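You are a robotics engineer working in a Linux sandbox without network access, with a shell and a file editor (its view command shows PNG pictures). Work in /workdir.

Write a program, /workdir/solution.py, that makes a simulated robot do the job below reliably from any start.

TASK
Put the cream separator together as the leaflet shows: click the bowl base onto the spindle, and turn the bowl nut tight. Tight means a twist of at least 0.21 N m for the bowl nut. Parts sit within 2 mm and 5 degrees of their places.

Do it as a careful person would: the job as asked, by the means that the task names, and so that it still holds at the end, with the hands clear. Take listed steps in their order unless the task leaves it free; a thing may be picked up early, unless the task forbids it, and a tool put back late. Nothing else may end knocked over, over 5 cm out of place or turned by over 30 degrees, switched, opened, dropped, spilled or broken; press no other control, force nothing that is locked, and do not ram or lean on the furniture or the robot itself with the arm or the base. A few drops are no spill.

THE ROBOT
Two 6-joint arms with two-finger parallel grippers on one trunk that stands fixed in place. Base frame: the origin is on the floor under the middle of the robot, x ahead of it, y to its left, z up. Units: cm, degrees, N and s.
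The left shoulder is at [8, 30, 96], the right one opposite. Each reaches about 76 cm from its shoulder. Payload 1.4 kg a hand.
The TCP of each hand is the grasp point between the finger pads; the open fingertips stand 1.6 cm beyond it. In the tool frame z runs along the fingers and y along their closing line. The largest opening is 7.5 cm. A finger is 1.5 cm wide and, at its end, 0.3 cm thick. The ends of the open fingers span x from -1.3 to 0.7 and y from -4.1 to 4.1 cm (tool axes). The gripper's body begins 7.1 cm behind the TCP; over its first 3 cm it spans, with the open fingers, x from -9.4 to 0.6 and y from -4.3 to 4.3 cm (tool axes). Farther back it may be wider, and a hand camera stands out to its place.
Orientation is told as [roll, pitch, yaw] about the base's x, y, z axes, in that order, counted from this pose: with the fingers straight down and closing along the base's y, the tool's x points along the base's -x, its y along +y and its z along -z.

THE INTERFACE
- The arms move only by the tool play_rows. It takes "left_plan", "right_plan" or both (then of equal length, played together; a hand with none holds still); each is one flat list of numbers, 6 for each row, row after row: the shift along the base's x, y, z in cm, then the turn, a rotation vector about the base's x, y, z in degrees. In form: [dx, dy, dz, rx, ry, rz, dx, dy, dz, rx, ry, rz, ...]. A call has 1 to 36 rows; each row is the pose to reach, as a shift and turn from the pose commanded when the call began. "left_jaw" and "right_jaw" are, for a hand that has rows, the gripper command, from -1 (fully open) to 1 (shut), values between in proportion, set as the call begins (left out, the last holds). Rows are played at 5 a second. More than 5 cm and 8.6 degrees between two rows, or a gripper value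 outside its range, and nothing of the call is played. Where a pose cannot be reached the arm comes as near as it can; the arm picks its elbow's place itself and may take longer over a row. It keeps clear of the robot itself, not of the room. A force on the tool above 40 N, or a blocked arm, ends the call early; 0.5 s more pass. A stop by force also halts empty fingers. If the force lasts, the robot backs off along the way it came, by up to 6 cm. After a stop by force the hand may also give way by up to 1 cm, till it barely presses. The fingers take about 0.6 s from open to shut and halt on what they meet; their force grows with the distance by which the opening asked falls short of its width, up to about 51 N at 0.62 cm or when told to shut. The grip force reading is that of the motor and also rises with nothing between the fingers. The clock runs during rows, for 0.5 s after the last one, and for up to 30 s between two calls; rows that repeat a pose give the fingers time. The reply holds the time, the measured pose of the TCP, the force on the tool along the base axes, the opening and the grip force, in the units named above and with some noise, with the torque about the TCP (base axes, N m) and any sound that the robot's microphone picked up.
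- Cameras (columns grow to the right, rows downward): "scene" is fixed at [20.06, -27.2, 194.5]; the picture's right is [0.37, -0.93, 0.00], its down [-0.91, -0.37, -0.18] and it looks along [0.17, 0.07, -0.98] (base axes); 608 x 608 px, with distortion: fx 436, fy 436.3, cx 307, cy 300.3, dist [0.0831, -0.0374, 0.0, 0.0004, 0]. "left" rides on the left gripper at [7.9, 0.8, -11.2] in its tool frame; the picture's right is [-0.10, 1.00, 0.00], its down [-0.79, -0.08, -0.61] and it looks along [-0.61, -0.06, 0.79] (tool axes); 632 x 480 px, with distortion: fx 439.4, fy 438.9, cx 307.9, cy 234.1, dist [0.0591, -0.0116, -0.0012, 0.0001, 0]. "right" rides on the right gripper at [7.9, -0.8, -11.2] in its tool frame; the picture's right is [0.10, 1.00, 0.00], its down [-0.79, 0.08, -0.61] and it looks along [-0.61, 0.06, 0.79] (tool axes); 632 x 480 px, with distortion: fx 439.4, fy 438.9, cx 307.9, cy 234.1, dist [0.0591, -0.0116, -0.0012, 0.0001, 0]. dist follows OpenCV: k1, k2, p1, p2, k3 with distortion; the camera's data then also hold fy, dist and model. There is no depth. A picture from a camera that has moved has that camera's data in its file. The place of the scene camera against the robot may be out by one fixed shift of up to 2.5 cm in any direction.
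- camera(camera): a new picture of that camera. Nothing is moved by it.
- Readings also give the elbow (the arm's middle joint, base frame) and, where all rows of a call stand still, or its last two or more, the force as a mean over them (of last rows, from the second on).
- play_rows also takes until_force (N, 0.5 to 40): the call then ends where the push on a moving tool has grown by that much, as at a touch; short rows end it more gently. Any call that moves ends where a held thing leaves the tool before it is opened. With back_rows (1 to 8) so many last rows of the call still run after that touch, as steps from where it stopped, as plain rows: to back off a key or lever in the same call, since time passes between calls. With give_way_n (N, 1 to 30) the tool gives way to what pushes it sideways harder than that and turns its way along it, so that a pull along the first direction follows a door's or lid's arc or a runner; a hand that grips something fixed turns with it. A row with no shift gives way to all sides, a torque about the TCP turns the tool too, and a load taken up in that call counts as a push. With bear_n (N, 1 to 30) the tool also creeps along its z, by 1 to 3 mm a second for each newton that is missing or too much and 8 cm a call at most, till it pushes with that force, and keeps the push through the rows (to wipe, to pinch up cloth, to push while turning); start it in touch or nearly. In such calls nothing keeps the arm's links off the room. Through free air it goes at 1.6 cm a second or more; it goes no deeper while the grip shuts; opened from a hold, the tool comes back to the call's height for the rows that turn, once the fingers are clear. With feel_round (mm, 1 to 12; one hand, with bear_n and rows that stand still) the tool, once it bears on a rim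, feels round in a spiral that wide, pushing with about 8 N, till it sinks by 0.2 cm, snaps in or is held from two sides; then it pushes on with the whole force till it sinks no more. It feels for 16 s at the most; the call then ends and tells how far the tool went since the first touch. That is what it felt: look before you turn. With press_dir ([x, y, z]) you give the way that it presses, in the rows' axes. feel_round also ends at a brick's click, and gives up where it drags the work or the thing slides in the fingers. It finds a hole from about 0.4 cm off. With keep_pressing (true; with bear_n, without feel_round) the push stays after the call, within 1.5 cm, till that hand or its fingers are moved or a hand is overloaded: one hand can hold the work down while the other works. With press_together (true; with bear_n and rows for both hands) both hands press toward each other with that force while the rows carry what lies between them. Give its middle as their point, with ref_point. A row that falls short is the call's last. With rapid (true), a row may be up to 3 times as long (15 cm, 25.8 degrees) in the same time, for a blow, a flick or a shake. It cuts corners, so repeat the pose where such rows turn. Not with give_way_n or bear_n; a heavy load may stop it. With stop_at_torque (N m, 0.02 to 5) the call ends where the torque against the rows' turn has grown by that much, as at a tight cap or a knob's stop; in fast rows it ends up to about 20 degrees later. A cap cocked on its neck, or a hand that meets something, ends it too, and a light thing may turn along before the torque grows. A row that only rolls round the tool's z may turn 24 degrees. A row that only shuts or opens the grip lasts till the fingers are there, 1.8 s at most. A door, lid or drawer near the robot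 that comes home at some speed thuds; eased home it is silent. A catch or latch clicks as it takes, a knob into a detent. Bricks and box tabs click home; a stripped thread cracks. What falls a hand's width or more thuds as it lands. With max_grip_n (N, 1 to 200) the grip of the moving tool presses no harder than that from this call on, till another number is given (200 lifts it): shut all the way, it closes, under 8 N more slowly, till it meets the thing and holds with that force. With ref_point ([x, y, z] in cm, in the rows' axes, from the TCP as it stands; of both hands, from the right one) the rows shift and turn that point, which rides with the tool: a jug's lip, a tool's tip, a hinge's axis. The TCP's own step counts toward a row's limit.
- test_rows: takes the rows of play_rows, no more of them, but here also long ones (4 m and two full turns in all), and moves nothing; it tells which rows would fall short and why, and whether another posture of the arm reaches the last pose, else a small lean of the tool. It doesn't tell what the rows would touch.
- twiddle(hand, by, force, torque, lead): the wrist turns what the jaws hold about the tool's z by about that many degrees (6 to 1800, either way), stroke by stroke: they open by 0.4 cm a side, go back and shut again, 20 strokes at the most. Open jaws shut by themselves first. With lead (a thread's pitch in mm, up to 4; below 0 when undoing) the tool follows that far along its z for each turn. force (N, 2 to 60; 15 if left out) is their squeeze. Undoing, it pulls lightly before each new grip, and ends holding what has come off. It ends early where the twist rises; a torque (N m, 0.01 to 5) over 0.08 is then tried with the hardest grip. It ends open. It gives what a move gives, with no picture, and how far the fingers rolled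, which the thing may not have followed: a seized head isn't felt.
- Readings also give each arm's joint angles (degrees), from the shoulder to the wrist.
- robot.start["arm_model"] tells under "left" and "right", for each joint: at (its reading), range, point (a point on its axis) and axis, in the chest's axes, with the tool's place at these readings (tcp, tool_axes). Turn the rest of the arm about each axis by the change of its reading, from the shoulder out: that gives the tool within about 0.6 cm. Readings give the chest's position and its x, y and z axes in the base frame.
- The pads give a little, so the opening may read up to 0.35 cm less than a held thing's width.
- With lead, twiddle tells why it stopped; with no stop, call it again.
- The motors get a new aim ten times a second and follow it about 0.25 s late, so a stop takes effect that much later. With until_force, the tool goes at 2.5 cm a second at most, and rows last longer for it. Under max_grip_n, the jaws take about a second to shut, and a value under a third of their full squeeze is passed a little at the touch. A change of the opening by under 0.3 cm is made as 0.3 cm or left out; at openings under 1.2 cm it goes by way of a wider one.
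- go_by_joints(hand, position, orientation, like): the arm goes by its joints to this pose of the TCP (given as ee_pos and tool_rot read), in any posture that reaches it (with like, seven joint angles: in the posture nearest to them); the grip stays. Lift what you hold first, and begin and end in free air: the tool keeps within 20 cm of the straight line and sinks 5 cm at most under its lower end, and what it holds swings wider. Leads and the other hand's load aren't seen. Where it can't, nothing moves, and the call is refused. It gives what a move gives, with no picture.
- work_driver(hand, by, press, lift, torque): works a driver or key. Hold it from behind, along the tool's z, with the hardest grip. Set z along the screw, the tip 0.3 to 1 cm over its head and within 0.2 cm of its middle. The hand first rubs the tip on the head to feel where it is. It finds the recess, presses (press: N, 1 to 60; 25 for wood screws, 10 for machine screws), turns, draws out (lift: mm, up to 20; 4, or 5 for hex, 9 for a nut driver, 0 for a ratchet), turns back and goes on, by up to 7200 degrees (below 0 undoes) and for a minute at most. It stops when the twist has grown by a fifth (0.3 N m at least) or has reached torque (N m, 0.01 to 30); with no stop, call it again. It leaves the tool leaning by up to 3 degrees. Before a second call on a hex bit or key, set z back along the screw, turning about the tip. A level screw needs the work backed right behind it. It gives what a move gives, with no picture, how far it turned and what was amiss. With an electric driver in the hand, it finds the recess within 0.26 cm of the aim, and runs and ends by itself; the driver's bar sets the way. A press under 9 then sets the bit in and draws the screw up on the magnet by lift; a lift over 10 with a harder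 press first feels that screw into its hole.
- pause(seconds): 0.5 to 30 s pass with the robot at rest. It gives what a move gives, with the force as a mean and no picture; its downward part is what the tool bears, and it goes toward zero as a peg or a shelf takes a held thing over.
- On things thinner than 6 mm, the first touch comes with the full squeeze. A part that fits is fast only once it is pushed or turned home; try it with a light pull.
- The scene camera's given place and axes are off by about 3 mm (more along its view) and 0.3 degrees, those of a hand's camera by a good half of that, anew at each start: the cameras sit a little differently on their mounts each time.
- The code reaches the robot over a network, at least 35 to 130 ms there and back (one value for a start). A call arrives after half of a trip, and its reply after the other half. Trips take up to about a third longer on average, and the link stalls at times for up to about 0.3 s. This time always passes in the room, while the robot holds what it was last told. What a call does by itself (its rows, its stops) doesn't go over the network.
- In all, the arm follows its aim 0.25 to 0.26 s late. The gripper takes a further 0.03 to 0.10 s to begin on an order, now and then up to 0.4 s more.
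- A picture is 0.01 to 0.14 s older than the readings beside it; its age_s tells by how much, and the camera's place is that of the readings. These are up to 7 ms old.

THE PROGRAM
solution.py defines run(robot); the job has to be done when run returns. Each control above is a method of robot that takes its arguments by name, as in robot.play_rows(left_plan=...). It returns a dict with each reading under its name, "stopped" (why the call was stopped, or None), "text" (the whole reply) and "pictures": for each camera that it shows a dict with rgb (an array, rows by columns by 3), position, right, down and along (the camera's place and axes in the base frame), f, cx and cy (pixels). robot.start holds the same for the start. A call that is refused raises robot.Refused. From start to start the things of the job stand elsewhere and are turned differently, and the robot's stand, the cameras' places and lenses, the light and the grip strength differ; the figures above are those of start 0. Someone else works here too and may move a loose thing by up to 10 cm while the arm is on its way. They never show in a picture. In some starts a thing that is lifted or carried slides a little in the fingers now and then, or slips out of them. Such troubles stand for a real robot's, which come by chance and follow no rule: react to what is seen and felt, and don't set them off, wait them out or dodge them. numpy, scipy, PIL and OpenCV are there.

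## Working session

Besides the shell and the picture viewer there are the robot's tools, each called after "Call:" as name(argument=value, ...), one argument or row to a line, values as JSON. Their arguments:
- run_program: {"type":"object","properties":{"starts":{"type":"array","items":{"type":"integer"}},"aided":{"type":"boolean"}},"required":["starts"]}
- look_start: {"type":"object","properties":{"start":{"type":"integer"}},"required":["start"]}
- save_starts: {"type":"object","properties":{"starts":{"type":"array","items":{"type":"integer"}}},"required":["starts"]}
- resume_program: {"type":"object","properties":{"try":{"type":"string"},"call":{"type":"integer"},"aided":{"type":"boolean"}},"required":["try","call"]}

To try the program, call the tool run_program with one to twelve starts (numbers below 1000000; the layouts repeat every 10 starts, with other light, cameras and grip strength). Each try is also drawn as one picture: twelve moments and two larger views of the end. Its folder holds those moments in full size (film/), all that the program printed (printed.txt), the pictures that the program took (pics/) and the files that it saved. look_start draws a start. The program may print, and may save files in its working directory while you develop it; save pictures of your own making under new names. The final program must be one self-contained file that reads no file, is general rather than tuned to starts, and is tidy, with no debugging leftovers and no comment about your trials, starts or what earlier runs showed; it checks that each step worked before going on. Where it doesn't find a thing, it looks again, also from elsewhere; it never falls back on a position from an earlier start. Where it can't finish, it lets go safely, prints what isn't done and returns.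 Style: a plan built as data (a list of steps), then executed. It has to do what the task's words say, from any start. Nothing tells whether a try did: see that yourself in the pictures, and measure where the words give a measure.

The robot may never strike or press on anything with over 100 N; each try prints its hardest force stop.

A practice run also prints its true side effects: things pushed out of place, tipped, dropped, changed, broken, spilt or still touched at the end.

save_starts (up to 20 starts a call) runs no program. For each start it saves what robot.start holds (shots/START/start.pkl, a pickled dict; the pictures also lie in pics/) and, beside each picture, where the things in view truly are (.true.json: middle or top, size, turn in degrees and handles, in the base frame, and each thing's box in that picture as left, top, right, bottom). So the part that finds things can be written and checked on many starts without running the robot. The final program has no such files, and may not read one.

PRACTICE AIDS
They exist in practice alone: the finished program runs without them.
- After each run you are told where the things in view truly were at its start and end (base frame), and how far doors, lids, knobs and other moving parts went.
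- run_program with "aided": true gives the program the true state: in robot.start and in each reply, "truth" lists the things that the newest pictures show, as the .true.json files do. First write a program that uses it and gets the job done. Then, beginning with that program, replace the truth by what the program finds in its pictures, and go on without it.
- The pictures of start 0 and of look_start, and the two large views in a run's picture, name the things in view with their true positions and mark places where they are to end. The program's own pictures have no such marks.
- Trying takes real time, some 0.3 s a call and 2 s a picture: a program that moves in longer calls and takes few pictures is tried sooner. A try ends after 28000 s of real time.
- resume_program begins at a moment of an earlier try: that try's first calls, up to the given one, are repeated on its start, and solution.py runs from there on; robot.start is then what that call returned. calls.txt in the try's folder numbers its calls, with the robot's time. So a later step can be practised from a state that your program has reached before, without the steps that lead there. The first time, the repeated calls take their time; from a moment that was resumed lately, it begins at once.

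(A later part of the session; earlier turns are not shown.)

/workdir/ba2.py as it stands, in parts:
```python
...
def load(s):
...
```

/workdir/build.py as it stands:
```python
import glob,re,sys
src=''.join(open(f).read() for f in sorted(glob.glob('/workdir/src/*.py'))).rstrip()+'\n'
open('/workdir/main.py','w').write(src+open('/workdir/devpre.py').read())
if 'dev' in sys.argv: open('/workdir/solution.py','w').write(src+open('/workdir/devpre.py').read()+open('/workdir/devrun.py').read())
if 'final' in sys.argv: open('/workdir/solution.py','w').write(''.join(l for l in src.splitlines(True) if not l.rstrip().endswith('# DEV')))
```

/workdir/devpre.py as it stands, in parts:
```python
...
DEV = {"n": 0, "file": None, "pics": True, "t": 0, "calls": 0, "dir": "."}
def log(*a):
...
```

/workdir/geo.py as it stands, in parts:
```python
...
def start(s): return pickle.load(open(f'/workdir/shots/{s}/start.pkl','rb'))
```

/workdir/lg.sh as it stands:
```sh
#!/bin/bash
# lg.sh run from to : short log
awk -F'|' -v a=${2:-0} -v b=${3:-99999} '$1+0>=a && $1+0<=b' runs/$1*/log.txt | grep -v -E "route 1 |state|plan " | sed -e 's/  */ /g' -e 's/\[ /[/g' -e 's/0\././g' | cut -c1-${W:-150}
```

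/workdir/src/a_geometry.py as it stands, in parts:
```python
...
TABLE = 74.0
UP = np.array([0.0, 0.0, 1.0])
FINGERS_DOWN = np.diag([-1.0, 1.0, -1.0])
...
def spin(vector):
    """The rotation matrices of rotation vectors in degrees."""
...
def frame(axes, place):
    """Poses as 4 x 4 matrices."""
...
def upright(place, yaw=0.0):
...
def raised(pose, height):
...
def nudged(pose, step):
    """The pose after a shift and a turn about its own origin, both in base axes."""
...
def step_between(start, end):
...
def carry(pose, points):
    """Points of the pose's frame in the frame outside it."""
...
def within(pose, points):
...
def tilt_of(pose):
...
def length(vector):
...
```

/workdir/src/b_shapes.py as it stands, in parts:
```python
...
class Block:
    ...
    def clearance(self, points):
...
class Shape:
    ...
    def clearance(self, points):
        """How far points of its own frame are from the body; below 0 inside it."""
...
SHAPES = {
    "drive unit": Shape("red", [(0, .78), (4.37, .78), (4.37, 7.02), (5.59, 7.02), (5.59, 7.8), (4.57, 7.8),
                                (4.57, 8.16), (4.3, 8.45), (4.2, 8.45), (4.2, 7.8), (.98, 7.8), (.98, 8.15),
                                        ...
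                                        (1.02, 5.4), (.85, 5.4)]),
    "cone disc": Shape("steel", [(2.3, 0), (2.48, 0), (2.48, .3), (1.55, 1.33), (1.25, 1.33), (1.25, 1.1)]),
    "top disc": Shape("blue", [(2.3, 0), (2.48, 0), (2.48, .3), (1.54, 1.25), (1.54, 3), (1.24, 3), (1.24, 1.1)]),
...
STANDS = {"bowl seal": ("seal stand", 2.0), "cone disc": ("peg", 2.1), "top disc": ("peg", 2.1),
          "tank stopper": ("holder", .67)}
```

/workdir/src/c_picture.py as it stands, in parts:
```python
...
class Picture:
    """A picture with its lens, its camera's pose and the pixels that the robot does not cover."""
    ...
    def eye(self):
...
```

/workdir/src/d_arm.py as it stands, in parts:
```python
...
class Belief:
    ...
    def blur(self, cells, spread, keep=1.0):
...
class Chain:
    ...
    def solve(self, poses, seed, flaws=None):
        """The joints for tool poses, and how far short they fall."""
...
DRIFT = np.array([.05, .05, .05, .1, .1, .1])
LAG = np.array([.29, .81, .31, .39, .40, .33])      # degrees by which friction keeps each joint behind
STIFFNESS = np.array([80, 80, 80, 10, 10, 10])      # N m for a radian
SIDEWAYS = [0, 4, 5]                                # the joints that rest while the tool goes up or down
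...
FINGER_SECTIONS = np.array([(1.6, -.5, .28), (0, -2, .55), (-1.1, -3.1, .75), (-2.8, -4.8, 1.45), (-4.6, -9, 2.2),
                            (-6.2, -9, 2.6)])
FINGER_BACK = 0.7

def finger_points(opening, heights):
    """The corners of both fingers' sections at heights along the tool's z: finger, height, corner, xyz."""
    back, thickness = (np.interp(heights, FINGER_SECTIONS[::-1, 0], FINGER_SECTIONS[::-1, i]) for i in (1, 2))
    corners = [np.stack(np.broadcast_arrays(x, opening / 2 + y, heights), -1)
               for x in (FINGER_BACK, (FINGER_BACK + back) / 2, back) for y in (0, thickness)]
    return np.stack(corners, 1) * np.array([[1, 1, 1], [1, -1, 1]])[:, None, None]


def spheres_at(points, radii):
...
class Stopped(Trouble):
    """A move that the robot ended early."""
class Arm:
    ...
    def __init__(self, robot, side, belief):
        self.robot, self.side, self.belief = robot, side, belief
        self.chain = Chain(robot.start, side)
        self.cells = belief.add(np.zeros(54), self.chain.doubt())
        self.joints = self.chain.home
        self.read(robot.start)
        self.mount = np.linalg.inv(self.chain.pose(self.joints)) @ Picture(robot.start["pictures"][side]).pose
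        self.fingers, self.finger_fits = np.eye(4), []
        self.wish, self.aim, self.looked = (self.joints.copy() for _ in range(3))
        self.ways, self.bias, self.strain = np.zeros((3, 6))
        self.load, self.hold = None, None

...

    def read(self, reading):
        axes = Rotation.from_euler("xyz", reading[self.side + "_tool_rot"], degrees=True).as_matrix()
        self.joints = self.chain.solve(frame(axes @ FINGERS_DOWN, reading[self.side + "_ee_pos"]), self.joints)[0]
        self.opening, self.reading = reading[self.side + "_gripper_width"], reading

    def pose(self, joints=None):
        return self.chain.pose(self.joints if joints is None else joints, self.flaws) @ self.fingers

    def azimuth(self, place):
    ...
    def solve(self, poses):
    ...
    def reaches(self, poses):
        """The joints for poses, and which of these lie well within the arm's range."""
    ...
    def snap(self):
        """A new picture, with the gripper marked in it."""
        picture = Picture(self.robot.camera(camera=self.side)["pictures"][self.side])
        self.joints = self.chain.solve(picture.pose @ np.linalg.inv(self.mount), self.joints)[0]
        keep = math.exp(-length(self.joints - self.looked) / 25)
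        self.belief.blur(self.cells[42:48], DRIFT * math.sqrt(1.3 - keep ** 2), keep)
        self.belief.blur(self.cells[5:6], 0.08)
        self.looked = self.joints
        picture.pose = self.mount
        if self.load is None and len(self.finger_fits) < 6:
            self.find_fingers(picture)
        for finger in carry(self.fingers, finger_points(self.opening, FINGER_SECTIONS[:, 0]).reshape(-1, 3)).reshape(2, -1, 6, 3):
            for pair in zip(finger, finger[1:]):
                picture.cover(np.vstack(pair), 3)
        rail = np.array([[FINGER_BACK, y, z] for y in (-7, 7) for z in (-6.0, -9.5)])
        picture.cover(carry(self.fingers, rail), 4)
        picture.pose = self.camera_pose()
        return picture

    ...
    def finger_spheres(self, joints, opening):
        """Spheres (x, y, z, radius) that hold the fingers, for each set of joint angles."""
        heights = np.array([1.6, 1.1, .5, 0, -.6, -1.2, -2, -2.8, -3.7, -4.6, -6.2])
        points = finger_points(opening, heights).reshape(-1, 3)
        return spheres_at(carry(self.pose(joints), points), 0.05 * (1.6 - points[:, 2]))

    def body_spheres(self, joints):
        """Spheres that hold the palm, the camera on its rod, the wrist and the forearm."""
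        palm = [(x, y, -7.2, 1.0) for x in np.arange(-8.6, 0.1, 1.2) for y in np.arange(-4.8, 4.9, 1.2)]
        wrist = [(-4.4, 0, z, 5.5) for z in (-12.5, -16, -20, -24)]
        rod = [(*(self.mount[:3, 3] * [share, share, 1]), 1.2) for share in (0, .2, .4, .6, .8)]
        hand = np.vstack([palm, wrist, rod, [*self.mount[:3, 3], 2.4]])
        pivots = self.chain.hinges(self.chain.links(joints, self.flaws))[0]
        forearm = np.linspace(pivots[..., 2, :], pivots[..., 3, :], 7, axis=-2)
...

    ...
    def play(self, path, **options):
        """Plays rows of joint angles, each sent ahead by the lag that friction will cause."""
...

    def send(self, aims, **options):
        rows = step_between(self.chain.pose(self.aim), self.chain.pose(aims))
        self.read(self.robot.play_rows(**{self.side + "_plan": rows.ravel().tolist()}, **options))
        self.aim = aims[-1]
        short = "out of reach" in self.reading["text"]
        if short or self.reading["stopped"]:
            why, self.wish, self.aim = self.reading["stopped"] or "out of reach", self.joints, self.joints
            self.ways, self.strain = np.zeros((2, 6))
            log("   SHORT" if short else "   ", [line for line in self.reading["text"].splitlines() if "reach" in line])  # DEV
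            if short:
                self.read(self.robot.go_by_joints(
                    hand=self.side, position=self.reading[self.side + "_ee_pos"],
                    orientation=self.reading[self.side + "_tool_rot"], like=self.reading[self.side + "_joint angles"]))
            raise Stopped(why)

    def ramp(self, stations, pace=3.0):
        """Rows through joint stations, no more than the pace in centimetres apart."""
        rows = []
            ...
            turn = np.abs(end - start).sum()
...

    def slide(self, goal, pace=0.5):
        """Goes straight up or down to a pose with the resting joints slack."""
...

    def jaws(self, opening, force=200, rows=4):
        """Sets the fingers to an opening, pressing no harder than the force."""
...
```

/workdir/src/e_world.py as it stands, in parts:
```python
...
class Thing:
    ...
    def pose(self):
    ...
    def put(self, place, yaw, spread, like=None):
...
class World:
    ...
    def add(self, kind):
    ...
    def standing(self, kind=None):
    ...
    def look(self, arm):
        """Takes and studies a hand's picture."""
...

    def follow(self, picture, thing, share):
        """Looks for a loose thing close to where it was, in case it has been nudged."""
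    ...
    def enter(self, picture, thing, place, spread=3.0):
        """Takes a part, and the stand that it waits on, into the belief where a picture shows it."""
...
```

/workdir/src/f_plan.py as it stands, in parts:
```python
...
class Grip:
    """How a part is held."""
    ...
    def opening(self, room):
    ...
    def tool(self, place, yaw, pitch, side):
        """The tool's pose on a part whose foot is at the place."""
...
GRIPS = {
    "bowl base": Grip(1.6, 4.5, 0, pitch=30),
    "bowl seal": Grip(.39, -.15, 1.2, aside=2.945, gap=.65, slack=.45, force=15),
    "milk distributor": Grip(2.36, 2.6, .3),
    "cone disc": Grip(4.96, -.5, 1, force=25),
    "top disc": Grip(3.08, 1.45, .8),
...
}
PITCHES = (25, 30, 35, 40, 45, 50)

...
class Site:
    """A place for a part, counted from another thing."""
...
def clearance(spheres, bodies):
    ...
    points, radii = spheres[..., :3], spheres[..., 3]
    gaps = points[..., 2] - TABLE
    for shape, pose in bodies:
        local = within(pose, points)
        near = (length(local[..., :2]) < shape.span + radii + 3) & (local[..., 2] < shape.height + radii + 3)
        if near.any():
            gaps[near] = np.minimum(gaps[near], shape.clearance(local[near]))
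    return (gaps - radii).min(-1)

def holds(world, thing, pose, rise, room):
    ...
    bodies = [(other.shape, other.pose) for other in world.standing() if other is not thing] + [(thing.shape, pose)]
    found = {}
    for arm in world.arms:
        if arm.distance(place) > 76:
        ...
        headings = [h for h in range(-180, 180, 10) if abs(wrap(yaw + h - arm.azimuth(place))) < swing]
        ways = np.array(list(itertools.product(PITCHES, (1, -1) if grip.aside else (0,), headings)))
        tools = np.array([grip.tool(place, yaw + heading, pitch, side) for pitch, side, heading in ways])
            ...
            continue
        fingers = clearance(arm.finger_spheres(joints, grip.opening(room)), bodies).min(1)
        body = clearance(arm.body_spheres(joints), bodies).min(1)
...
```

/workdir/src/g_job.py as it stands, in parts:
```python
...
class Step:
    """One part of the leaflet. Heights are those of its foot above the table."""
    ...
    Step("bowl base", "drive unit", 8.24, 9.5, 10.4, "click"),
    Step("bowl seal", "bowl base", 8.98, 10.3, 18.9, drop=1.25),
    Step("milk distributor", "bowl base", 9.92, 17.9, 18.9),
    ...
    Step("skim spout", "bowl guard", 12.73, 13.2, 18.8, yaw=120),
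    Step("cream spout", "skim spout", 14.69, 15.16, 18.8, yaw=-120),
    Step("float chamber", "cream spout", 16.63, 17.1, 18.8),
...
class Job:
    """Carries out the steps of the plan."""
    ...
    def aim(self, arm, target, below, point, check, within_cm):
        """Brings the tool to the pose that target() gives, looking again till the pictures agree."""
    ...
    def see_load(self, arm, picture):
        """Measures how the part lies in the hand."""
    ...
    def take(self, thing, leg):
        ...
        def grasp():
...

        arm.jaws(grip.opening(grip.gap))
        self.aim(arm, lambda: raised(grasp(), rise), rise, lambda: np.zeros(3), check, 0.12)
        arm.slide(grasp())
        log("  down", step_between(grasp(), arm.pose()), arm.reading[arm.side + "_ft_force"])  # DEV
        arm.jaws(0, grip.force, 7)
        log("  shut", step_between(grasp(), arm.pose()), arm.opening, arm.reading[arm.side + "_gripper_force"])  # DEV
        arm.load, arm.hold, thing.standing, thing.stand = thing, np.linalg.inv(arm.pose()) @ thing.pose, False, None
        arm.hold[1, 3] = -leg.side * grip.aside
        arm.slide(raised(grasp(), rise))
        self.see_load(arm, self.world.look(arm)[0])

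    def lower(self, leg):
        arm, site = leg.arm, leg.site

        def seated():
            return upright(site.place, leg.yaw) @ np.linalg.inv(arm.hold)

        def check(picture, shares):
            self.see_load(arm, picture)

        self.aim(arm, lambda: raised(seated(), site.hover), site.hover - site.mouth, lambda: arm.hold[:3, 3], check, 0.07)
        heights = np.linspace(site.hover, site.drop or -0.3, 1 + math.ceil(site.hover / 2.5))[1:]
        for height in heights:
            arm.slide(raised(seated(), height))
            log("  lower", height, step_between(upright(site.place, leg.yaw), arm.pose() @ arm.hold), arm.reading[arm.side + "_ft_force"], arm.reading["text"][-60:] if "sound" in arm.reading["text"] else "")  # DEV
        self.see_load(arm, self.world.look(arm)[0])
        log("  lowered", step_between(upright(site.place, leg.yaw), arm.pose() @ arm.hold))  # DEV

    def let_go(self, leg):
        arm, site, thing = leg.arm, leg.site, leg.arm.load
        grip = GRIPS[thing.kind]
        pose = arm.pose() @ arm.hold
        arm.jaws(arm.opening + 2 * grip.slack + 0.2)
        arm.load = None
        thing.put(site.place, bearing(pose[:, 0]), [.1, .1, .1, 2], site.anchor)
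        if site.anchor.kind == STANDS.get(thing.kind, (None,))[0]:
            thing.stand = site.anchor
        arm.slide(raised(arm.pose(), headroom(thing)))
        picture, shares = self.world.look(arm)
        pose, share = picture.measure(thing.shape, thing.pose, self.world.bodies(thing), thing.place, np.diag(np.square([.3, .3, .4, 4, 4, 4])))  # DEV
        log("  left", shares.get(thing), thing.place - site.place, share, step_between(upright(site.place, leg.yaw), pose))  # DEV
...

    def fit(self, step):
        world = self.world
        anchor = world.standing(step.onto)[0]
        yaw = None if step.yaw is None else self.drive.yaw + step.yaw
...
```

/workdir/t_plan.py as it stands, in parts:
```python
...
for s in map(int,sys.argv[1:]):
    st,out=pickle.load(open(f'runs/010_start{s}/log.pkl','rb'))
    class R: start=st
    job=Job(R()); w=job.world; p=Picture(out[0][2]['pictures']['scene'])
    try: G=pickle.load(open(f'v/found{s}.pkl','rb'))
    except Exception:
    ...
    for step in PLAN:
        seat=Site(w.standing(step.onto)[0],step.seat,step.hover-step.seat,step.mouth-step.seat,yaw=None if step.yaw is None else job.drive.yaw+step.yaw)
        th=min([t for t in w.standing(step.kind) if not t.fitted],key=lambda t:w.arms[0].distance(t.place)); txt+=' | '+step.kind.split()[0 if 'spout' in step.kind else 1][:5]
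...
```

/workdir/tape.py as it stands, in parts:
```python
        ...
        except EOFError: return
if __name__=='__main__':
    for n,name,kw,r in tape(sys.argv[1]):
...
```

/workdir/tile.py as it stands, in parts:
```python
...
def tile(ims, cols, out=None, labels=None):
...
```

View /workdir/v/t.jpg

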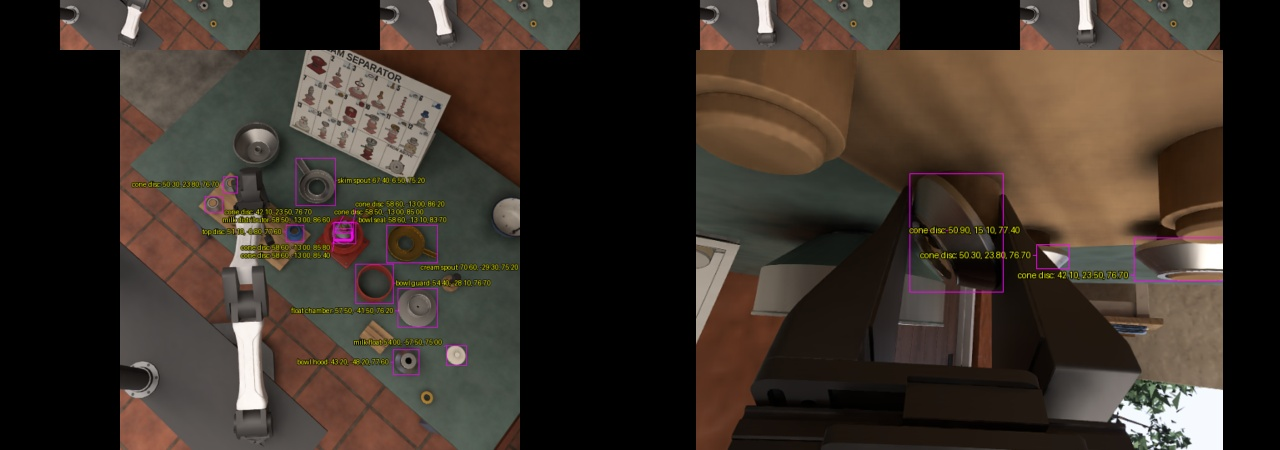

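```bash
cd /workdir && python3 - <<'E'
def sub(f,a,b,n=1):
    s=open('/workdir/src/'+f).read(); assert a in s,(f,a); open('/workdir/src/'+f,'w').write(s.replace(a,b) if n==0 else s.replace(a,b,n))
def between(f,a,b,new):
    s=open('/workdir/src/'+f).read(); i=s.index(a); j=s.index(b,i) if b else len(s); open('/workdir/src/'+f,'w').write(s[:i]+new+s[j:])
import inspect
open('/workdir/ed.py','w').write('''def sub(f,a,b,n=1):
    s=open('/workdir/src/'+f).read(); assert a in s,(f,a); open('/workdir/src/'+f,'w').write(s.replace(a,b) if n==0 else s.replace(a,b,n))
def between(f,a,b,new):
    s=open('/workdir/src/'+f).read(); i=s.index(a); j=s.index(b,i) if b else len(s); open('/workdir/src/'+f,'w').write(s[:i]+new+s[j:])
''')
D='d_arm.py'
sub(D,'''STIFFNESS = ''','''PLAY = np.array([.6, 0, 0, 0, 0, 0])                # the share of that lag which a joint's reading hides
STIFFNESS = ''')
sub(D,'LAG = np.array([.29, .81,','LAG = np.array([.46, .81,')
sub(D,'''def finger_points(opening, heights):
    """The corners of both fingers' sections at heights along the tool's z: finger, height, corner, xyz."""''','''def finger_points(opening, heights, across):
    """Points round both fingers' sections at heights along the tool's z: finger, height, point, xyz."""''')
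sub(D,"for x in (FINGER_BACK, (FINGER_BACK + back) / 2, back) for y","for x in np.linspace(FINGER_BACK, back, across) for y")
sub(D,'''        for finger in carry(self.fingers, finger_points(self.opening, FINGER_SECTIONS[:, 0]).reshape(-1, 3)).reshape(2, -1, 6, 3):''','''        for finger in carry(self.fingers, finger_points(self.opening, FINGER_SECTIONS[:, 0], 2)):''')
between(D,'        heights = np.array([1.6, 1.1','    def body_spheres','''        points = finger_points(opening, np.r_[1.6:-1.5:-.5, -2:-6.3:-.7], 8).reshape(-1, 3)
        return spheres_at(carry(self.pose(joints), points), 0.02 * (1.6 - points[:, 2]))

''')
sub(D,'''        self.joints = self.chain.home
        self.read(robot.start)
        self.mount = np.linalg.inv(self.chain.pose(self.joints)) @ Picture(robot.start["pictures"][side]).pose
        self.fingers, self.finger_fits = np.eye(4), []
        self.wish, self.aim, self.looked = (self.joints.copy() for _ in range(3))
''','''        self.joints = self.chain.home
        self.aim = self.chain.solve(self.told(robot.start), self.joints)[0]
        self.wish, self.looked = self.aim, self.aim
        self.read(robot.start)
        self.mount = np.linalg.inv(self.told(robot.start)) @ Picture(robot.start["pictures"][side]).pose
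        self.fingers, self.finger_fits = np.eye(4), []
''')
between(D,'    def read(self','    def pose(self, joints=None)','''    def told(self, reading):
        axes = Rotation.from_euler("xyz", reading[self.side + "_tool_rot"], degrees=True).as_matrix()
        return frame(axes @ FINGERS_DOWN, reading[self.side + "_ee_pos"])

    def sense(self, told):
        joints = self.chain.solve(told, self.joints)[0]
        self.joints = joints - PLAY * np.clip(self.aim - joints, -0.35, 0.35)

    def read(self, reading):
        self.sense(self.told(reading))
        self.opening, self.reading = reading[self.side + "_gripper_width"], reading

''')
sub(D,"self.joints = self.chain.solve(picture.pose @ np.linalg.inv(self.mount), self.joints)[0]","self.sense(picture.pose @ np.linalg.inv(self.mount))")
between(D,'    def send(self','    def ramp(','''    def send(self, aims, **options):
        rows = step_between(self.chain.pose(self.aim), self.chain.pose(aims))
        reading = self.robot.play_rows(**{self.side + "_plan": rows.ravel().tolist()}, **options)
        short = "out of reach" in reading["text"]
        why = reading["stopped"] or short and "a pose was out of reach"
        self.aim = self.chain.solve(self.told(reading), self.joints)[0] if why else aims[-1]
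        self.read(reading)
        if why:
            self.wish, (self.ways, self.strain) = self.aim, np.zeros((2, 6))
            log("   SHORT" if short else "   ", [line for line in self.reading["text"].splitlines() if "reach" in line])  # DEV
            if short:
                self.read(self.robot.go_by_joints(
                    hand=self.side, position=reading[self.side + "_ee_pos"],
                    orientation=reading[self.side + "_tool_rot"], like=reading[self.side + "_joint angles"]))
            raise Stopped(why)

''')
between(D,'    def slide(self','    def jaws(','''    def slide(self, *goals, pace=0.5):
        """Goes straight up or down through poses, with the resting joints slack."""
        poses = [self.pose(self.wish)]
        for goal in goals:
            way = step_between(poses[-1], goal)
            count = max(2, math.ceil(length(way[:3]) / pace))
            poses += list(nudged(poses[-1], np.outer(np.minimum(np.arange(1, count + 2) / count, 1), way)))
        path = self.solve(np.array(poses[1:]))[0]
        path[:, SIDEWAYS] = self.wish[SIDEWAYS]
        self.ways[SIDEWAYS] = 0
        self.play(path)

    def offset(self, pose, point):
        """How far a point of the tool is from where the pose would have it: outward, to the left and up."""
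        return (carry(self.pose(), point) - carry(pose, point)) @ spin(UP * self.azimuth(pose[:3, 3]))

    def trim(self, pose, point, within_cm, height_cm):
        """Bobs straight up and down again till a point of the tool is neither too far out nor too high or low."""
        for attempt in range(6):
            out, _, up = self.offset(pose, point)
            log("   trim", self.offset(pose, point), "err", self.wish - self.joints)  # DEV
            if max(abs(out) / within_cm, abs(up) / height_cm) < 1 + 0.15 * attempt:
                break
            error = np.clip(self.wish - self.joints, -1, 1)
            error[SIDEWAYS] = 0
            self.bias += 0.4 * error
            self.slide(raised(pose, 1.5), pose, pace=0.4)

''')
W='e_world.py'
sub(W,'''    def follow(self''','''    def jog(self, stand):
        """Allows for a stand having been pushed a little, along with those on its board and what waits on them."""
        group = [thing for thing in self.standing() if (thing.stand or thing).kind == stand.kind]
        middle = np.mean([thing.place for thing in group], 0)
        ways = np.zeros((len(self.belief.mean), 3))
        for thing in group:
            x, y, _ = np.radians(thing.place - middle)
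            ways[thing.cells] = np.array([[1, 0, -y], [0, 1, x], [0, 0, 0], [0, 0, 1]]) * [.15, .15, .8]
        self.belief.cov += ways @ ways.T

    def follow(self''')
F='f_plan.py'
sub(F,'PITCHES = (25, 30, 35, 40, 45, 50)','PITCHES = (25, 30, 35, 40, 45, 50, 55, 60)')
sub(F,'Grip(.39, -.15, 1.2, aside=2.945, gap=.65, slack=.45, force=15)','Grip(.39, -.15, 1.2, aside=2.945, gap=.65, slack=.25, force=15, pitch=55)')
sub(F,'Grip(4.96, -.5, 1, force=25)','Grip(4.96, -.75, .6, force=15)')
G='g_job.py'
between(G,'        arm.jaws(grip.opening(grip.gap))','    def let_go(','''        arm.jaws(grip.opening(grip.gap))
        self.world.belief.blur(thing.cells[:2], 0.15)
        self.aim(arm, lambda: raised(grasp(), rise), rise, lambda: np.zeros(3), check, 0.08)
        arm.slide(grasp())
        arm.trim(grasp(), np.zeros(3), 0.25, 0.2)
        arm.jaws(0, 6, 9)
        arm.jaws(0, grip.force, 2)
        log("  shut", arm.offset(grasp(), np.zeros(3)), arm.opening, arm.reading[arm.side + "_gripper_force"])  # DEV
        stand = thing.stand
        arm.load, arm.hold, thing.standing, thing.stand = thing, np.linalg.inv(arm.pose()) @ thing.pose, False, None
        arm.hold[1, 3] = -leg.side * grip.aside
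        arm.slide(raised(grasp(), rise))
        if stand:
            self.world.jog(stand)
        self.see_load(arm, self.world.look(arm)[0])

    def lower(self, leg):
        arm, site = leg.arm, leg.site

        def seated(height=0.0):
            return upright(site.place + height * UP, leg.yaw) @ np.linalg.inv(arm.hold)

        def foot():
            return arm.hold[:3, 3]

        def check(picture, shares):
            self.see_load(arm, picture)

        brink = site.drop or min(site.mouth + 0.7, site.hover)
        for attempt in range(3):
            self.aim(arm, lambda: seated(site.hover), site.hover - site.mouth, foot, check, 0.07)
            if site.hover - brink < 1 or arm.load.kind in STANDS and not site.drop:
                break
            arm.slide(seated(brink))
            check(*self.world.look(arm))
            log("  brink", arm.offset(seated(brink), foot()))  # DEV
            if abs(arm.offset(seated(brink), foot())[1]) < 0.08 + 0.03 * attempt or attempt == 2:
                arm.trim(seated(brink), foot(), 0.07, 0.25)
                break
            arm.slide(seated(site.hover))
        if not site.drop:
            arm.slide(seated(-0.3))
            log("  lower", arm.offset(seated(), foot()), arm.reading[arm.side + "_ft_force"])  # DEV
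            self.see_load(arm, self.world.look(arm)[0])
        log("  lowered", arm.offset(seated(), foot()), tilt_of(arm.pose() @ arm.hold))  # DEV

''')
sub(G,"arm.jaws(arm.opening + 2 * grip.slack + 0.2)","arm.jaws(grip.opening(grip.slack))\n        log('  opened', arm.opening)  # DEV")
sub(G,'Step("bowl seal", "bowl base", 8.98, 10.3, 18.9, drop=1.25)','Step("bowl seal", "bowl base", 8.98, 10.2, 18.9, drop=1.3)')
sub(G,'Step("cream spout", "skim spout", 14.69, 15.16,','Step("cream spout", "skim spout", 14.69, 16.0,')
E
python3 build.py dev; echo 'LAST=12' > cfg.py; OMP_NUM_THREADS=1 timeout 500 python3 t_plan.py 20 21 29
```

```text
20 24  | base r30/1 | seal NONE(r39) | distr r25/4 | disc r35/8 | disc r30/5 | disc r35/2 | disc r35/2 | disc r40/1 | disc r40/0 | disc r35/1 | disc r35/1 | hood r45/1 | nut r40/2 | guard r40/1 | skim r40/5 | cream r40/4 | chamb r40/0 | float r40/2 | tank r35/1 | stopp NONE(r73)
21 76  | base r30/1 | seal NONE(r37) | distr r35/1 | disc r45/2 | disc r45/1 | disc r40/2 | disc r45/1 | disc r45/2 | disc r45/0 | disc l40/0 r40/0 | disc r40/0 | hood r40/1 | nut r40/2 | guard r40/1 | skim r45/3 r40/5 | cream r45/5 | chamb r40/0 | float r35/2 | tank l40/0 r40/1 | stopp r55/1
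29 133  | base r30/1 | seal NONE(r36) | distr r40/0 | disc r45/2 | disc r45/1 | disc r40/2 | disc r45/1 | disc l40/0 r45/1 | disc r55/4 | disc l40/0 r40/0 | disc r40/0 | hood r40/1 | nut r40/2 | guard r40/1 | skim r45/3 r40/5 | cream NONE(r74) | chamb r40/0 | float r35/2 | tank l40/0 r40/1 | stopp r50/0
```

```bash
cd /workdir && cat > t_hold.py <<'E'
import pickle,time,sys
from main import *
DEV['dir']='/workdir/v'
def setup(s):
    st,out=pickle.load(open(f'runs/010_start{s}/log.pkl','rb'))
    class R: start=st
    job=Job(R()); w=job.world; p=Picture(out[0][2]['pictures']['scene']); G=pickle.load(open(f'v/found{s}.pkl','rb'))
    tr={x['name']:np.array(x['centre']) for x in out[0][2]['truth']}
    off=np.median([tr[k][:2]-pl[:2] for k,pl in G if k in tr and k not in('cone disc','skim spout','cream spout','drive unit')],0)
    for k,pl in G: w.enter(p,w.add(k),pl)
    for t in w.things: w.belief.mean[t.cells[:2]]+=off; t.start[:2]+=off
    job.drive=w.standing('drive unit')[0]; return job,w
def show(w,th,place,room,rise,yaw=None):
    arm=w.arms[0]; g=GRIPS[th.kind]; pose=upright(place,th.yaw if yaw is None else yaw)
    B=[(o.shape,o.pose) for o in w.standing() if o is not th]+[(th.shape,pose)]
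    for pitch in PITCHES[3:]+(65,70):
        row=[]
        for sw in(-40,-20,0,20,40):
          for side in((1,-1) if g.aside else (0,)):
            T=g.tool(place,arm.azimuth(place)+sw,pitch,side); q,ok=arm.reaches(raised(T,np.array([0,rise+2.5])))
            row.append('%5.2f/%4.1f%s'%(clearance(arm.finger_spheres(q,g.opening(room)),B).min(),clearance(arm.body_spheres(q),B).min(),' ' if ok.all() else '!'))
        print(pitch,*row,q[0].round())
if __name__=='__main__':
  for s in (20,21):
    job,w=setup(s); th=w.standing('bowl seal')[0]; w.standing('bowl base')[0].put(job.drive.place+8.24*UP,0,[.1]*4)
    show(w,th,th.place,.65,3); 
    if s==21: show(w,th,job.drive.place+10.28*UP,.25,8.6)
E
python3 t_hold.py
```

```text
40  0.52/ 3.3   0.52/ 4.7   0.52/ 3.6   0.52/ 4.7   0.52/ 4.7   0.52/ 4.7   0.29/ 4.7   0.48/ 4.7  -0.12/ 4.7   0.09/ 2.9  [-60.  31. 121.   0.  60. -44.]
45  0.49/ 2.7   0.49/ 3.5   0.49/ 3.2   0.49/ 3.5   0.49/ 3.5   0.49/ 3.5   0.28/ 3.5   0.49/ 3.5  -0.06/ 3.5   0.09/ 3.1  [-62.  31. 125.  -6.  55. -44.]
50  0.48/ 2.1   0.48/ 2.3   0.48/ 2.3   0.48/ 2.3   0.48/ 2.3   0.48/ 2.3   0.27/ 2.3   0.48/ 2.3  -0.00/ 2.3   0.04/ 2.3  [-64.  31. 128. -14.  51. -43.]
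55  0.41/ 1.0   0.41/ 1.0   0.41/ 1.0   0.41/ 1.0   0.41/ 1.0   0.41/ 1.0   0.27/ 1.0   0.41/ 1.0   0.05/ 1.0   0.01/ 1.0  [-66.  33. 131. -21.  46. -42.]
60  0.34/-0.3   0.34/-0.3   0.34/-0.3   0.34/-0.3   0.34/-0.3   0.34/-0.3   0.27/-0.3   0.34/-0.3   0.11/-0.3   0.02/-0.3  [-67.  35. 134. -30.  42. -40.]
65  0.27/-1.6   0.27/-1.6   0.27/-1.6   0.27/-1.6   0.27/-1.6   0.27/-1.6   0.27/-1.6   0.27/-1.6   0.07/-1.6  -0.03/-1.6  [-69.  38. 136. -40.  38. -37.]
70  0.11/-2.8   0.11/-2.8   0.11/-2.8   0.21/-2.6!  0.31/-2.3!  0.31/-2.3!  0.21/-2.6!  0.11/-2.8   0.03/-2.8  -0.09/-2.8  [-71.  41. 138. -51.  34. -33.]
40  0.52/ 3.2   0.52/ 4.7   0.31/ 4.7   0.51/ 4.7  -0.07/ 4.7   0.11/ 3.4  -0.13/ 4.7  -0.13/ 1.2  -0.04/ 4.2  -0.13/ 1.0  [-25.  28. 127.  -2.  59. -45.]
45  0.49/ 3.0   0.49/ 3.4   0.30/ 3.4   0.49/ 3.4  -0.01/ 3.4   0.11/ 3.4  -0.13/ 3.4  -0.13/ 1.0  -0.10/ 3.4  -0.13/ 0.5  [-27.  28. 130.  -8.  55. -45.]
50  0.48/ 2.2   0.48/ 2.2   0.30/ 2.2   0.48/ 2.2   0.04/ 2.2   0.09/ 2.2  -0.13/ 2.2  -0.13/ 0.9  -0.13/ 2.2  -0.13/-0.0  [-29.  29. 133. -15.  50. -44.]
55  0.41/ 0.9   0.41/ 0.9   0.30/ 0.9   0.41/ 0.9   0.10/ 0.9   0.04/ 0.9  -0.13/ 0.9  -0.13/ 0.9  -0.13/ 0.9  -0.13/-0.6  [-30.  30. 136. -23.  46. -43.]
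60  0.34/-0.4   0.34/-0.4   0.31/-0.4   0.34/-0.4   0.11/-0.4   0.02/-0.4  -0.13/-0.4  -0.13/-0.4  -0.13/-0.4  -0.13/-1.1  [-32.  32. 139. -32.  41. -41.]
65  0.27/-1.7   0.27/-1.7   0.27/-1.7   0.27/-1.7   0.07/-1.7!  0.02/-1.7! -0.13/-1.7  -0.13/-1.7  -0.13/-1.7  -0.27/-1.7  [-34.  36. 141. -41.  37. -39.]
70  0.11/-2.9   0.11/-2.9   0.11/-2.9!  0.30/-2.2!  0.42/-1.8!  0.22/-1.8!  0.10/-2.2! -0.13/-2.9! -0.13/-2.9  -0.12/-2.9  [-36.  40. 142. -52.  32. -35.]
40 -0.39/ 1.6  -0.39/ 1.6  -0.39/ 1.6  -0.39/ 1.6  -0.39/ 1.6  -0.39/ 1.6  -0.39/ 1.6  -0.39/ 1.6  -0.39/ 1.6  -0.39/ 1.6  [ 10.  52.  62.  37.  61. -41.]
45 -0.08/ 2.0  -0.08/ 2.0  -0.08/ 2.0  -0.08/ 2.0  -0.08/ 2.0  -0.08/ 2.0  -0.08/ 2.0  -0.08/ 2.0  -0.08/ 2.0  -0.08/ 2.0  [  8.  49.  70.  28.  57. -40.]
50 -0.02/ 2.4  -0.01/ 2.4  -0.02/ 2.4  -0.02/ 2.4  -0.02/ 2.4  -0.02/ 2.4  -0.02/ 2.4  -0.02/ 2.4  -0.01/ 2.4  -0.02/ 2.4  [  7.  47.  77.  20.  54. -38.]
55  0.10/ 2.8   0.10/ 2.8   0.10/ 2.8   0.10/ 2.8   0.10/ 2.8   0.10/ 2.8   0.10/ 2.8   0.10/ 2.8   0.10/ 2.8   0.10/ 2.8  [  6.  45.  83.  11.  50. -36.]
60  0.10/ 3.3   0.10/ 3.3   0.10/ 3.3   0.10/ 3.3   0.10/ 3.3   0.10/ 3.3   0.10/ 3.3   0.10/ 2.8   0.10/ 3.0   0.10/ 3.3  [  5.  44.  88.   1.  46. -34.]
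65  0.06/ 3.8   0.06/ 3.8   0.06/ 3.8   0.06/ 3.5   0.06/ 3.8   0.06/ 3.2   0.06/ 3.1   0.06/ 1.5   0.06/ 1.9   0.06/ 2.5  [  4.  44.  93.  -9.  43. -30.]
70 -0.06/ 4.3  -0.06/ 4.3  -0.06/ 4.3  -0.06/ 2.9  -0.06/ 3.6  -0.06/ 2.6  -0.06/ 2.5  -0.06/ 0.4  -0.06/ 0.9  -0.06/ 1.6  [  3.  45.  97. -20.  40. -26.]
```

```bash
cd /workdir && python3 - <<'E'
from ed import *
F='f_plan.py'
between(F,'    gaps = points[..., 2] - TABLE','    return (gaps - radii)','''    gaps = points[..., 2] - TABLE
    for shape, pose in bodies:
        near = points[..., 2] - radii < pose[2, 3] + shape.height + 3
        near &= np.hypot(points[..., 0] - pose[0, 3], points[..., 1] - pose[1, 3]) - radii < shape.span + 3
        if near.any():
            gaps[near] = np.minimum(gaps[near], shape.clearance(within(pose, points[near])))
''')
sub(F,"itertools.product(PITCHES, (1, -1)","itertools.product(pitches, (1, -1)")
sub(F,"    found = {}\n","    pitches, found = [pitch for pitch in PITCHES if abs(pitch - grip.pitch) <= 15], {}\n")
sub(F,"fingers = clearance(arm.finger_spheres(joints, grip.opening(room)), bodies).min(1)","fingers = clearance(arm.finger_spheres(joints[:, 0], grip.opening(room)), bodies)")
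G='g_job.py'
between(G,'        anchor = world.standing(step.onto)[0]','        loose = ','        seat = self.seat_of(step)\n')
sub(G,'    def fit(self','''    def seat_of(self, step):
        yaw = None if step.yaw is None else self.drive.yaw + step.yaw
        return Site(self.world.standing(step.onto)[0], step.seat, step.hover - step.seat, step.mouth - step.seat,
                    step.drop, yaw=yaw)

    def fit(self''')
s=open('t_plan.py').read(); i=s.index('seat=Site('); j=s.index('\n',i); open('t_plan.py','w').write(s[:i]+'seat=job.seat_of(step)'+s[j:])
E
python3 build.py dev; OMP_NUM_THREADS=1 timeout 500 python3 t_plan.py 20 21
```

```text
20 11  | base r30/1 | seal r55/5 | distr r25/4 | disc r35/8 | disc r30/5 | disc r35/2 | disc r35/2 | disc r40/1 | disc r40/0 | disc r35/1 | disc r35/1 | hood r45/1 | nut r40/2 | guard r40/1 | skim r40/5 | cream r40/4 | chamb r40/0 | float r40/2 | tank r35/1 | stopp NONE(r73)
21 31  | base r30/1 | seal r55/5 | distr r35/1 | disc r45/2 | disc r45/1 | disc r40/2 | disc r45/1 | disc r45/2 | disc r45/0 | disc l40/0 r40/0 | disc r40/0 | hood r40/1 | nut r40/2 | guard r40/1 | skim r45/3 r40/5 | cream r45/5 | chamb r40/0 | float r35/2 | tank l40/0 r40/1 | stopp r55/1
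```

Call:
run_program(
  starts=[32],
)

```text
start 32: the program ran to its end; ended at 1002 s after 440 calls; force stops 0; side effects: none; picture: runs/016_start32/film.png
truly, at the start (base frame, cm): bowl seal middle [43.5, -38.0, 76.2], turned -90.0 degrees; milk distributor middle [48.2, -12.0, 76.7], turned -88.0 degrees; cone disc middle [42.5, 23.4, 76.7], turned -89.0 degrees; cone disc middle [42.7, 15.2, 76.7], turned -89.0 degrees; cone disc middle [42.9, 7.0, 76.7], turned -89.0 degrees; cone disc middle [43.1, -1.2, 76.7], turned -89.0 degrees; cone disc middle [50.7, 23.6, 76.7], turned -89.0 degrees; cone disc middle [50.9, 15.4, 76.7], turned -89.0 degrees; cone disc middle [51.1, 7.2, 76.7], turned -89.0 degrees; top disc middle [51.3, -1.0, 77.6], turned -89.0 degrees; bowl hood middle [43.2, -48.2, 77.6], turned -121.0 degrees; bowl guard middle [54.4, -28.1, 76.7], turned -98.0 degrees; skim spout middle [67.4, 6.5, 75.2], turned 73.0 degrees; cream spout middle [70.6, -29.3, 75.2], turned -73.0 degrees; float chamber middle [57.5, -41.5, 76.2], turned -90.0 degrees; milk float middle [54.0, -57.5, 75.0], turned -101.0 degrees
truly, at the end (base frame, cm): bowl seal middle [58.5, -13.0, 83.8], turned -20.0 degrees; milk distributor middle [58.4, -13.0, 86.6], turned -89.0 degrees; cone disc middle [58.4, -13.1, 87.0], turned -124.0 degrees; cone disc middle [58.4, -13.0, 85.7], turned -113.0 degrees; cone disc middle [58.4, -13.0, 85.4], turned -111.0 degrees; cone disc middle [58.4, -13.0, 85.0], turned -111.0 degrees; cone disc middle [58.4, -13.0, 87.4], turned -134.0 degrees; cone disc middle [58.4, -13.1, 86.6], turned -124.0 degrees; cone disc middle [58.4, -13.0, 86.1], turned -86.0 degrees; top disc middle [58.4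, -13.0, 88.7], turned -99.0 degrees; bowl hood middle [58.5, -12.9, 87.6], turned -71.0 degrees; bowl guard middle [54.4, -28.1, 76.7], turned -98.0 degrees; skim spout middle [67.4, 6.5, 75.2], turned 73.0 degrees; cream spout middle [70.6, -29.3, 75.2], turned -73.0 degrees; float chamber middle [57.5, -41.5, 76.2], turned -90.0 degrees; milk float middle [54.0, -57.5, 75.0], turned -101.0 degrees
real 1207 calls 440 pics 114
```

```bash
cd /workdir && ./lg.sh 016 50 85 | grep -v -E "settle|aim"; ./lg.sh 016 86 999 | grep -E "LEG|lowered|left |shut|STOP|SHORT|nudged|Trouble|brink"
```

```text
52|p16 look right jump [.01 -.04 -.03 -.02 .04 -.02] crea81 tank84 unit59 skim73
52|p16 load .72 moved [.03 . -.08 -.06 .49 .04] tilt .76 opening 1.5
54|p17 look right jump [-.01 .04 .01 -. .02 .06] crea89 tank80 unit62 skim71
54|p17 load .71 moved [.01 . -.04 -.04 .14 .03] tilt .29 opening 1.5
55|p17 lower [.07 -.18 .01] [.2, .1, 4.1]
56|p18 look right jump [.02 .01 .08 -.01 -.04 -. ] crea75 tank62 unit56 skim71
56|p18 load .74 moved [.1 -. -.09 -. 1.05 . ] tilt .8 opening 1.5
56|p18 lowered [-.08 -. .2 ] .8
57|p18 press 8 [-.2 -.11 -.08 -.45 1.06 -.16] [-.2, .2, 9.5]
58|p18 press 14 [-.34 -.1 -.32 -.49 1.36 -. ] [-.9, -.4, 14.3]
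59|p18 HEARD ['heard: snap']
59|p18 press 19 [-.59 -.2 -.59 -.6 1.85 -.06] [-2.3, -1.0, 17.8]
61|p18 opened 2.51
63|p19 look right jump [.03 .01 .03 .02 -.02 -.02] tank70 base83 skim60
63|p19 left .84 [-.02 -.01 -.04] .88 [-. .02 -.03 .27 -.23 -.36]
63|p19 LEG bowl seal right 55 1 swing -37.4 2.58 to [58.73 -13.44 82.98]
64|p19 route 3 .0
68|p20 look right jump [.2 -.19 .08 -.09 -.15 .12] guar83 seal98 stan63 floa73 hood79 stop80 hold75 cham73
73|p21 look right jump [-. .05 -.01 -. .02 .11] guar87 seal98 stan66 floa73 hood81 stop78 hold74 cham71
75|p22 look right jump [-. -.02 .01 -. .01 . ] guar85 seal97 stan64 floa72 hood78 stop80 hold66 cham73
77|p23 look right jump [-. .02 -.02 . .01 .03] guar87 seal98 stan66 floa72 hood82 stop79 hold79 cham72
78|p23 trim [-.07 -.03 -.08] err [.13 -.04 -.47 .88 .27 .22]
80|p23 shut [-.05 -.03 -.07] .34 14.0
82|p24 look right jump [-.03 -.01 -.04 .05 .04 -.04] guar92 stan79 floa72 hood76 stop76 hold76 cham69
82|p24 load .85 moved [.08 -. .05 1.04 -.18 -1.46] tilt 1.54 opening .34
82|p24 route 3 -.41
85|p25 look right jump [-. .04 .01 .03 -.01 -.01] tank79 base92
85|p25 load .8 moved [.03 -.01 -.09 .38 -.21 -.26] tilt .87 opening .34
100|p28 brink [-.07 .06 .12]
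100|p28 lowered [-.07 .06 1.42] .2
103|p28 nudged bowl seal [1.73 .31 . -. -. -. ] .33 .61
103|p29 left .61 [1.7 .37 .06] .8 [1.91 .42 .05 -.14 .7 -.09]
103|p29 LEG milk distributor right 40 0 swing -2.54 2.58 to [58.73 -13.44 83.92]
110|p30 shut [-.06 .04 -.04] 2.25 46.4
118|p33 lowered [.01 .05 .02] .36
121|p34 left .84 [-. .02 .04] .86 [-.04 . .09 .1 -.38 -.15]
121|p34 LEG cone disc right 45 0 swing 2.76 2.59 to [58.77 -13.43 84.37]
135|p37 shut [-.01 .01 .04] 4.84 13.9
154|p42 lowered [.23 .1 .52] 1.47
157|p42 nudged skim spout [.09 .09 . . -. .57] .46 .68
157|p43 left .64 [-.04 -. -.02] .7 [-.1 -.02 .06 .44 -1.15 -.05]
157|p43 LEG cone disc right 45 0 swing -4.52 2.57 to [58.77 -13.42 84.8 ]
168|p45 shut [. .08 -.26] 4.83 12.9
175|p47 nudged skim spout [-.1 -.07 -. -. . .45] .53 .69
175|p48 lowered [.09 .08 .59] 1.85
178|p49 left .65 [-.04 -. -.04] .7 [.01 .02 -.02 .37 -1.3 -.12]
178|p49 LEG cone disc right 45 0 swing -.45 2.56 to [58.76 -13.41 85.22]
192|p52 shut [-.19 .01 -.2 ] 4.77 13.6
203|p56 lowered [.28 .1 .58] 3.88
206|p56 nudged skim spout [.13 .1 . -. -. .61] .47 .68
206|p57 left .63 [-.03 .01 -.06] .67 [.01 .03 -.06 .55 -.79 .08]
206|p57 LEG cone disc right 40 0 swing -19.2 2.56 to [58.76 -13.41 85.64]
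220|p59 shut [-.06 .06 -.28] 4.86 9.6
222|p59 nudged milk tank [.19 .17 . . -. . ] .41 .64
237|p63 lowered [.11 .01 .23] .17
240|p64 left .83 [.04 -. -.02] .84 [.07 .02 -.06 .15 .55 -.05]
240|p64 LEG cone disc right 40 0 swing 15.04 2.54 to [58.74 -13.4 86.07]
248|p65 shut [-.04 -.09 -.32] 4.91 13.2
250|p65 nudged peg [-.08 .13 . -. -. -. ] .1 .71
264|p70 lowered [.12 .06 -.1 ] .78
267|p71 left .85 [-. .03 -.01] .87 [-. .04 -.02 .26 .31 .02]
267|p71 LEG cone disc right 40 0 swing 4.75 2.54 to [58.74 -13.39 86.5 ]
289|p76 shut [-.02 .04 -.18] 4.91 13.0
300|p80 lowered [.22 .08 .6 ] 1.43
303|p80 nudged skim spout [.08 .07 . . -. .31] .5 .66
303|p81 left .7 [-. .02 -.02] .87 [.06 .04 -.02 -1.3 .3 -.01]
303|p81 LEG cone disc left 40 0 swing -1.78 -.11 to [43.33 -1.2 76.1 ]
308|p82 look left jump [.03 .13 .16 .07 -.28 -.05] tank65 peg65 disc75 skim53
311|p83 look left jump [-. .11 .04 .01 . .09] tank67 peg55 disc78 skim56
314|p83 shut [-. .26 -.22] 4.83 13.3
316|p84 look left jump [-.02 -.04 -.02 -.01 .01 -.04] tank59 peg57 peg56 skim59
319|p85 look left jump [-.18 -.05 .06 .02 -.02 -.21] top65 dist6 guar90 seal25 stan83 crea71 base36 floa50 disc57 peg22 disc41 peg41 peg26 unit82 skim
324|p86 look left jump [.02 .05 -.02 .01 -. .05] top78 dist11 guar86 seal18 stan87 crea69 base35 floa52 disc59 peg30 peg45 peg8 unit79 skim66 cham45
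333|p87 look left jump [-.01 -.02 . -.01 -. -.02] top94 dist17 guar91 seal23 stan89 crea59 base33 floa52 disc55 peg37 peg47 unit81 skim68 cham42
335|p88 look left jump [-.02 -.03 .03 -.02 -.03 -.03] top86 guar82 stan87 crea69 floa52 peg24 peg43 unit75 skim72 cham31
335|p88 lowered [.24 .1 .12] .33
338|p89 look left jump [-.02 .15 -.08 .04 .05 .21] top64 dist20 guar77 seal16 stan84 crea76 base40 floa52 disc71 peg40 disc71 disc58 peg42 disc55 disc
338|p89 left .74 [-. -.03 -. ] .87 [-.03 -.02 .03 -.26 .11 .07]
338|p89 LEG cone disc right 40 0 swing 2.66 2.64 to [58.76 -13.5 86.92]
344|p89 nudged top disc [-.02 -.08 -. . -. -. ] .52 .9
349|p91 shut [.11 .04 -.08] 4.89 13.5
368|p96 lowered [.21 .1 .34] 1.41
371|p97 left .55 [-.02 .01 -.07] .58 [-.04 . -.07 .39 -.19 -.04]
371|p97 LEG top disc right 40 0 swing -1.78 2.61 to [58.76 -13.45 87.34]
382|p99 shut [.07 -.16 -.19] 3.01 48.2
389|p102 lowered [.04 .03 -.15] .43
392|p103 left .76 [-.01 .02 -.04] .78 [.01 .03 -.06 .08 .26 -.03]
392|p103 LEG bowl hood right 45 0 swing -3.48 2.6 to [58.77 -13.45 83.37]
399|p104 shut [-.2 .03 -.25] 6.23 47.1
401|p104 nudged float chamber [.18 .02 . -. -. -. ] .37 .78
417|p108 brink [-.02 .12 .21]
434|p112 brink [-.12 .08 .06]
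437|p113 lowered [.16 .1 .64] .29
440|p114 left .14 [-. -. .] .92 [.01 .15 .75 .28 .51 .14]
```

```bash
cd /workdir; python3 - <<'E'
import cv2
from tile import tile
D='runs/016_start32/dev/%03d.jpg'
ns=[28,29,33,42,113,114]
tile([cv2.resize(cv2.imread(D%n)[0:560,250:1050],None,fx=.8,fy=.8,interpolation=cv2.INTER_AREA) for n in ns],3,'v/t.jpg',ns)
E
ls runs/016_start32/pics | head -5; ./lg.sh 016 96 103
```

```text
000_left.json
000_left.png
000_right.json
000_right.png
000_scene.json
96|p26 settle [.06 -.13 -.08] err [.14 -.07 -.13 .26 -.05 -.04] bias [-.24 -.06 .12 -.22 -.18 -.04]
97|p26 settle [.03 .03 .09] err [-.13 -.09 .44 -.5 -.28 .13] bias [-.19 -.09 .07 -.12 -.2 -.06]
98|p27 look right jump [.04 -.11 -.01 -.02 . -.1 ] tank80 base78
98|p27 load .8 moved [.02 . -.03 .04 -.09 .06] tilt .19 opening .34
98|p27 aim 2 .1
100|p28 look right jump [.07 -.11 .04 .08 -.07 -.07] tank53 base80 unit67 skim69
100|p28 load .82 moved [.02 .01 -.03 -. .09 .12] tilt .2 opening .34
100|p28 brink [-.07 .06 .12]
100|p28 trim [-.07 .06 .12] err [-.39 .2 .05 -.45 -.24 .04]
100|p28 lowered [-.07 .06 1.42] .2
101|p28 opened .87
103|p28 nudged bowl seal [1.73 .31 . -. -. -. ] .33 .61
103|p29 look right jump [-.06 .11 -.08 .01 .03 .07] seal61 tank72 base61 unit60 skim64
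103|p29 left .61 [1.7 .37 .06] .8 [1.91 .42 .05 -.14 .7 -.09]
103|p29 LEG milk distributor right 40 0 swing -2.54 2.58 to [58.73 -13.44 83.92]
```

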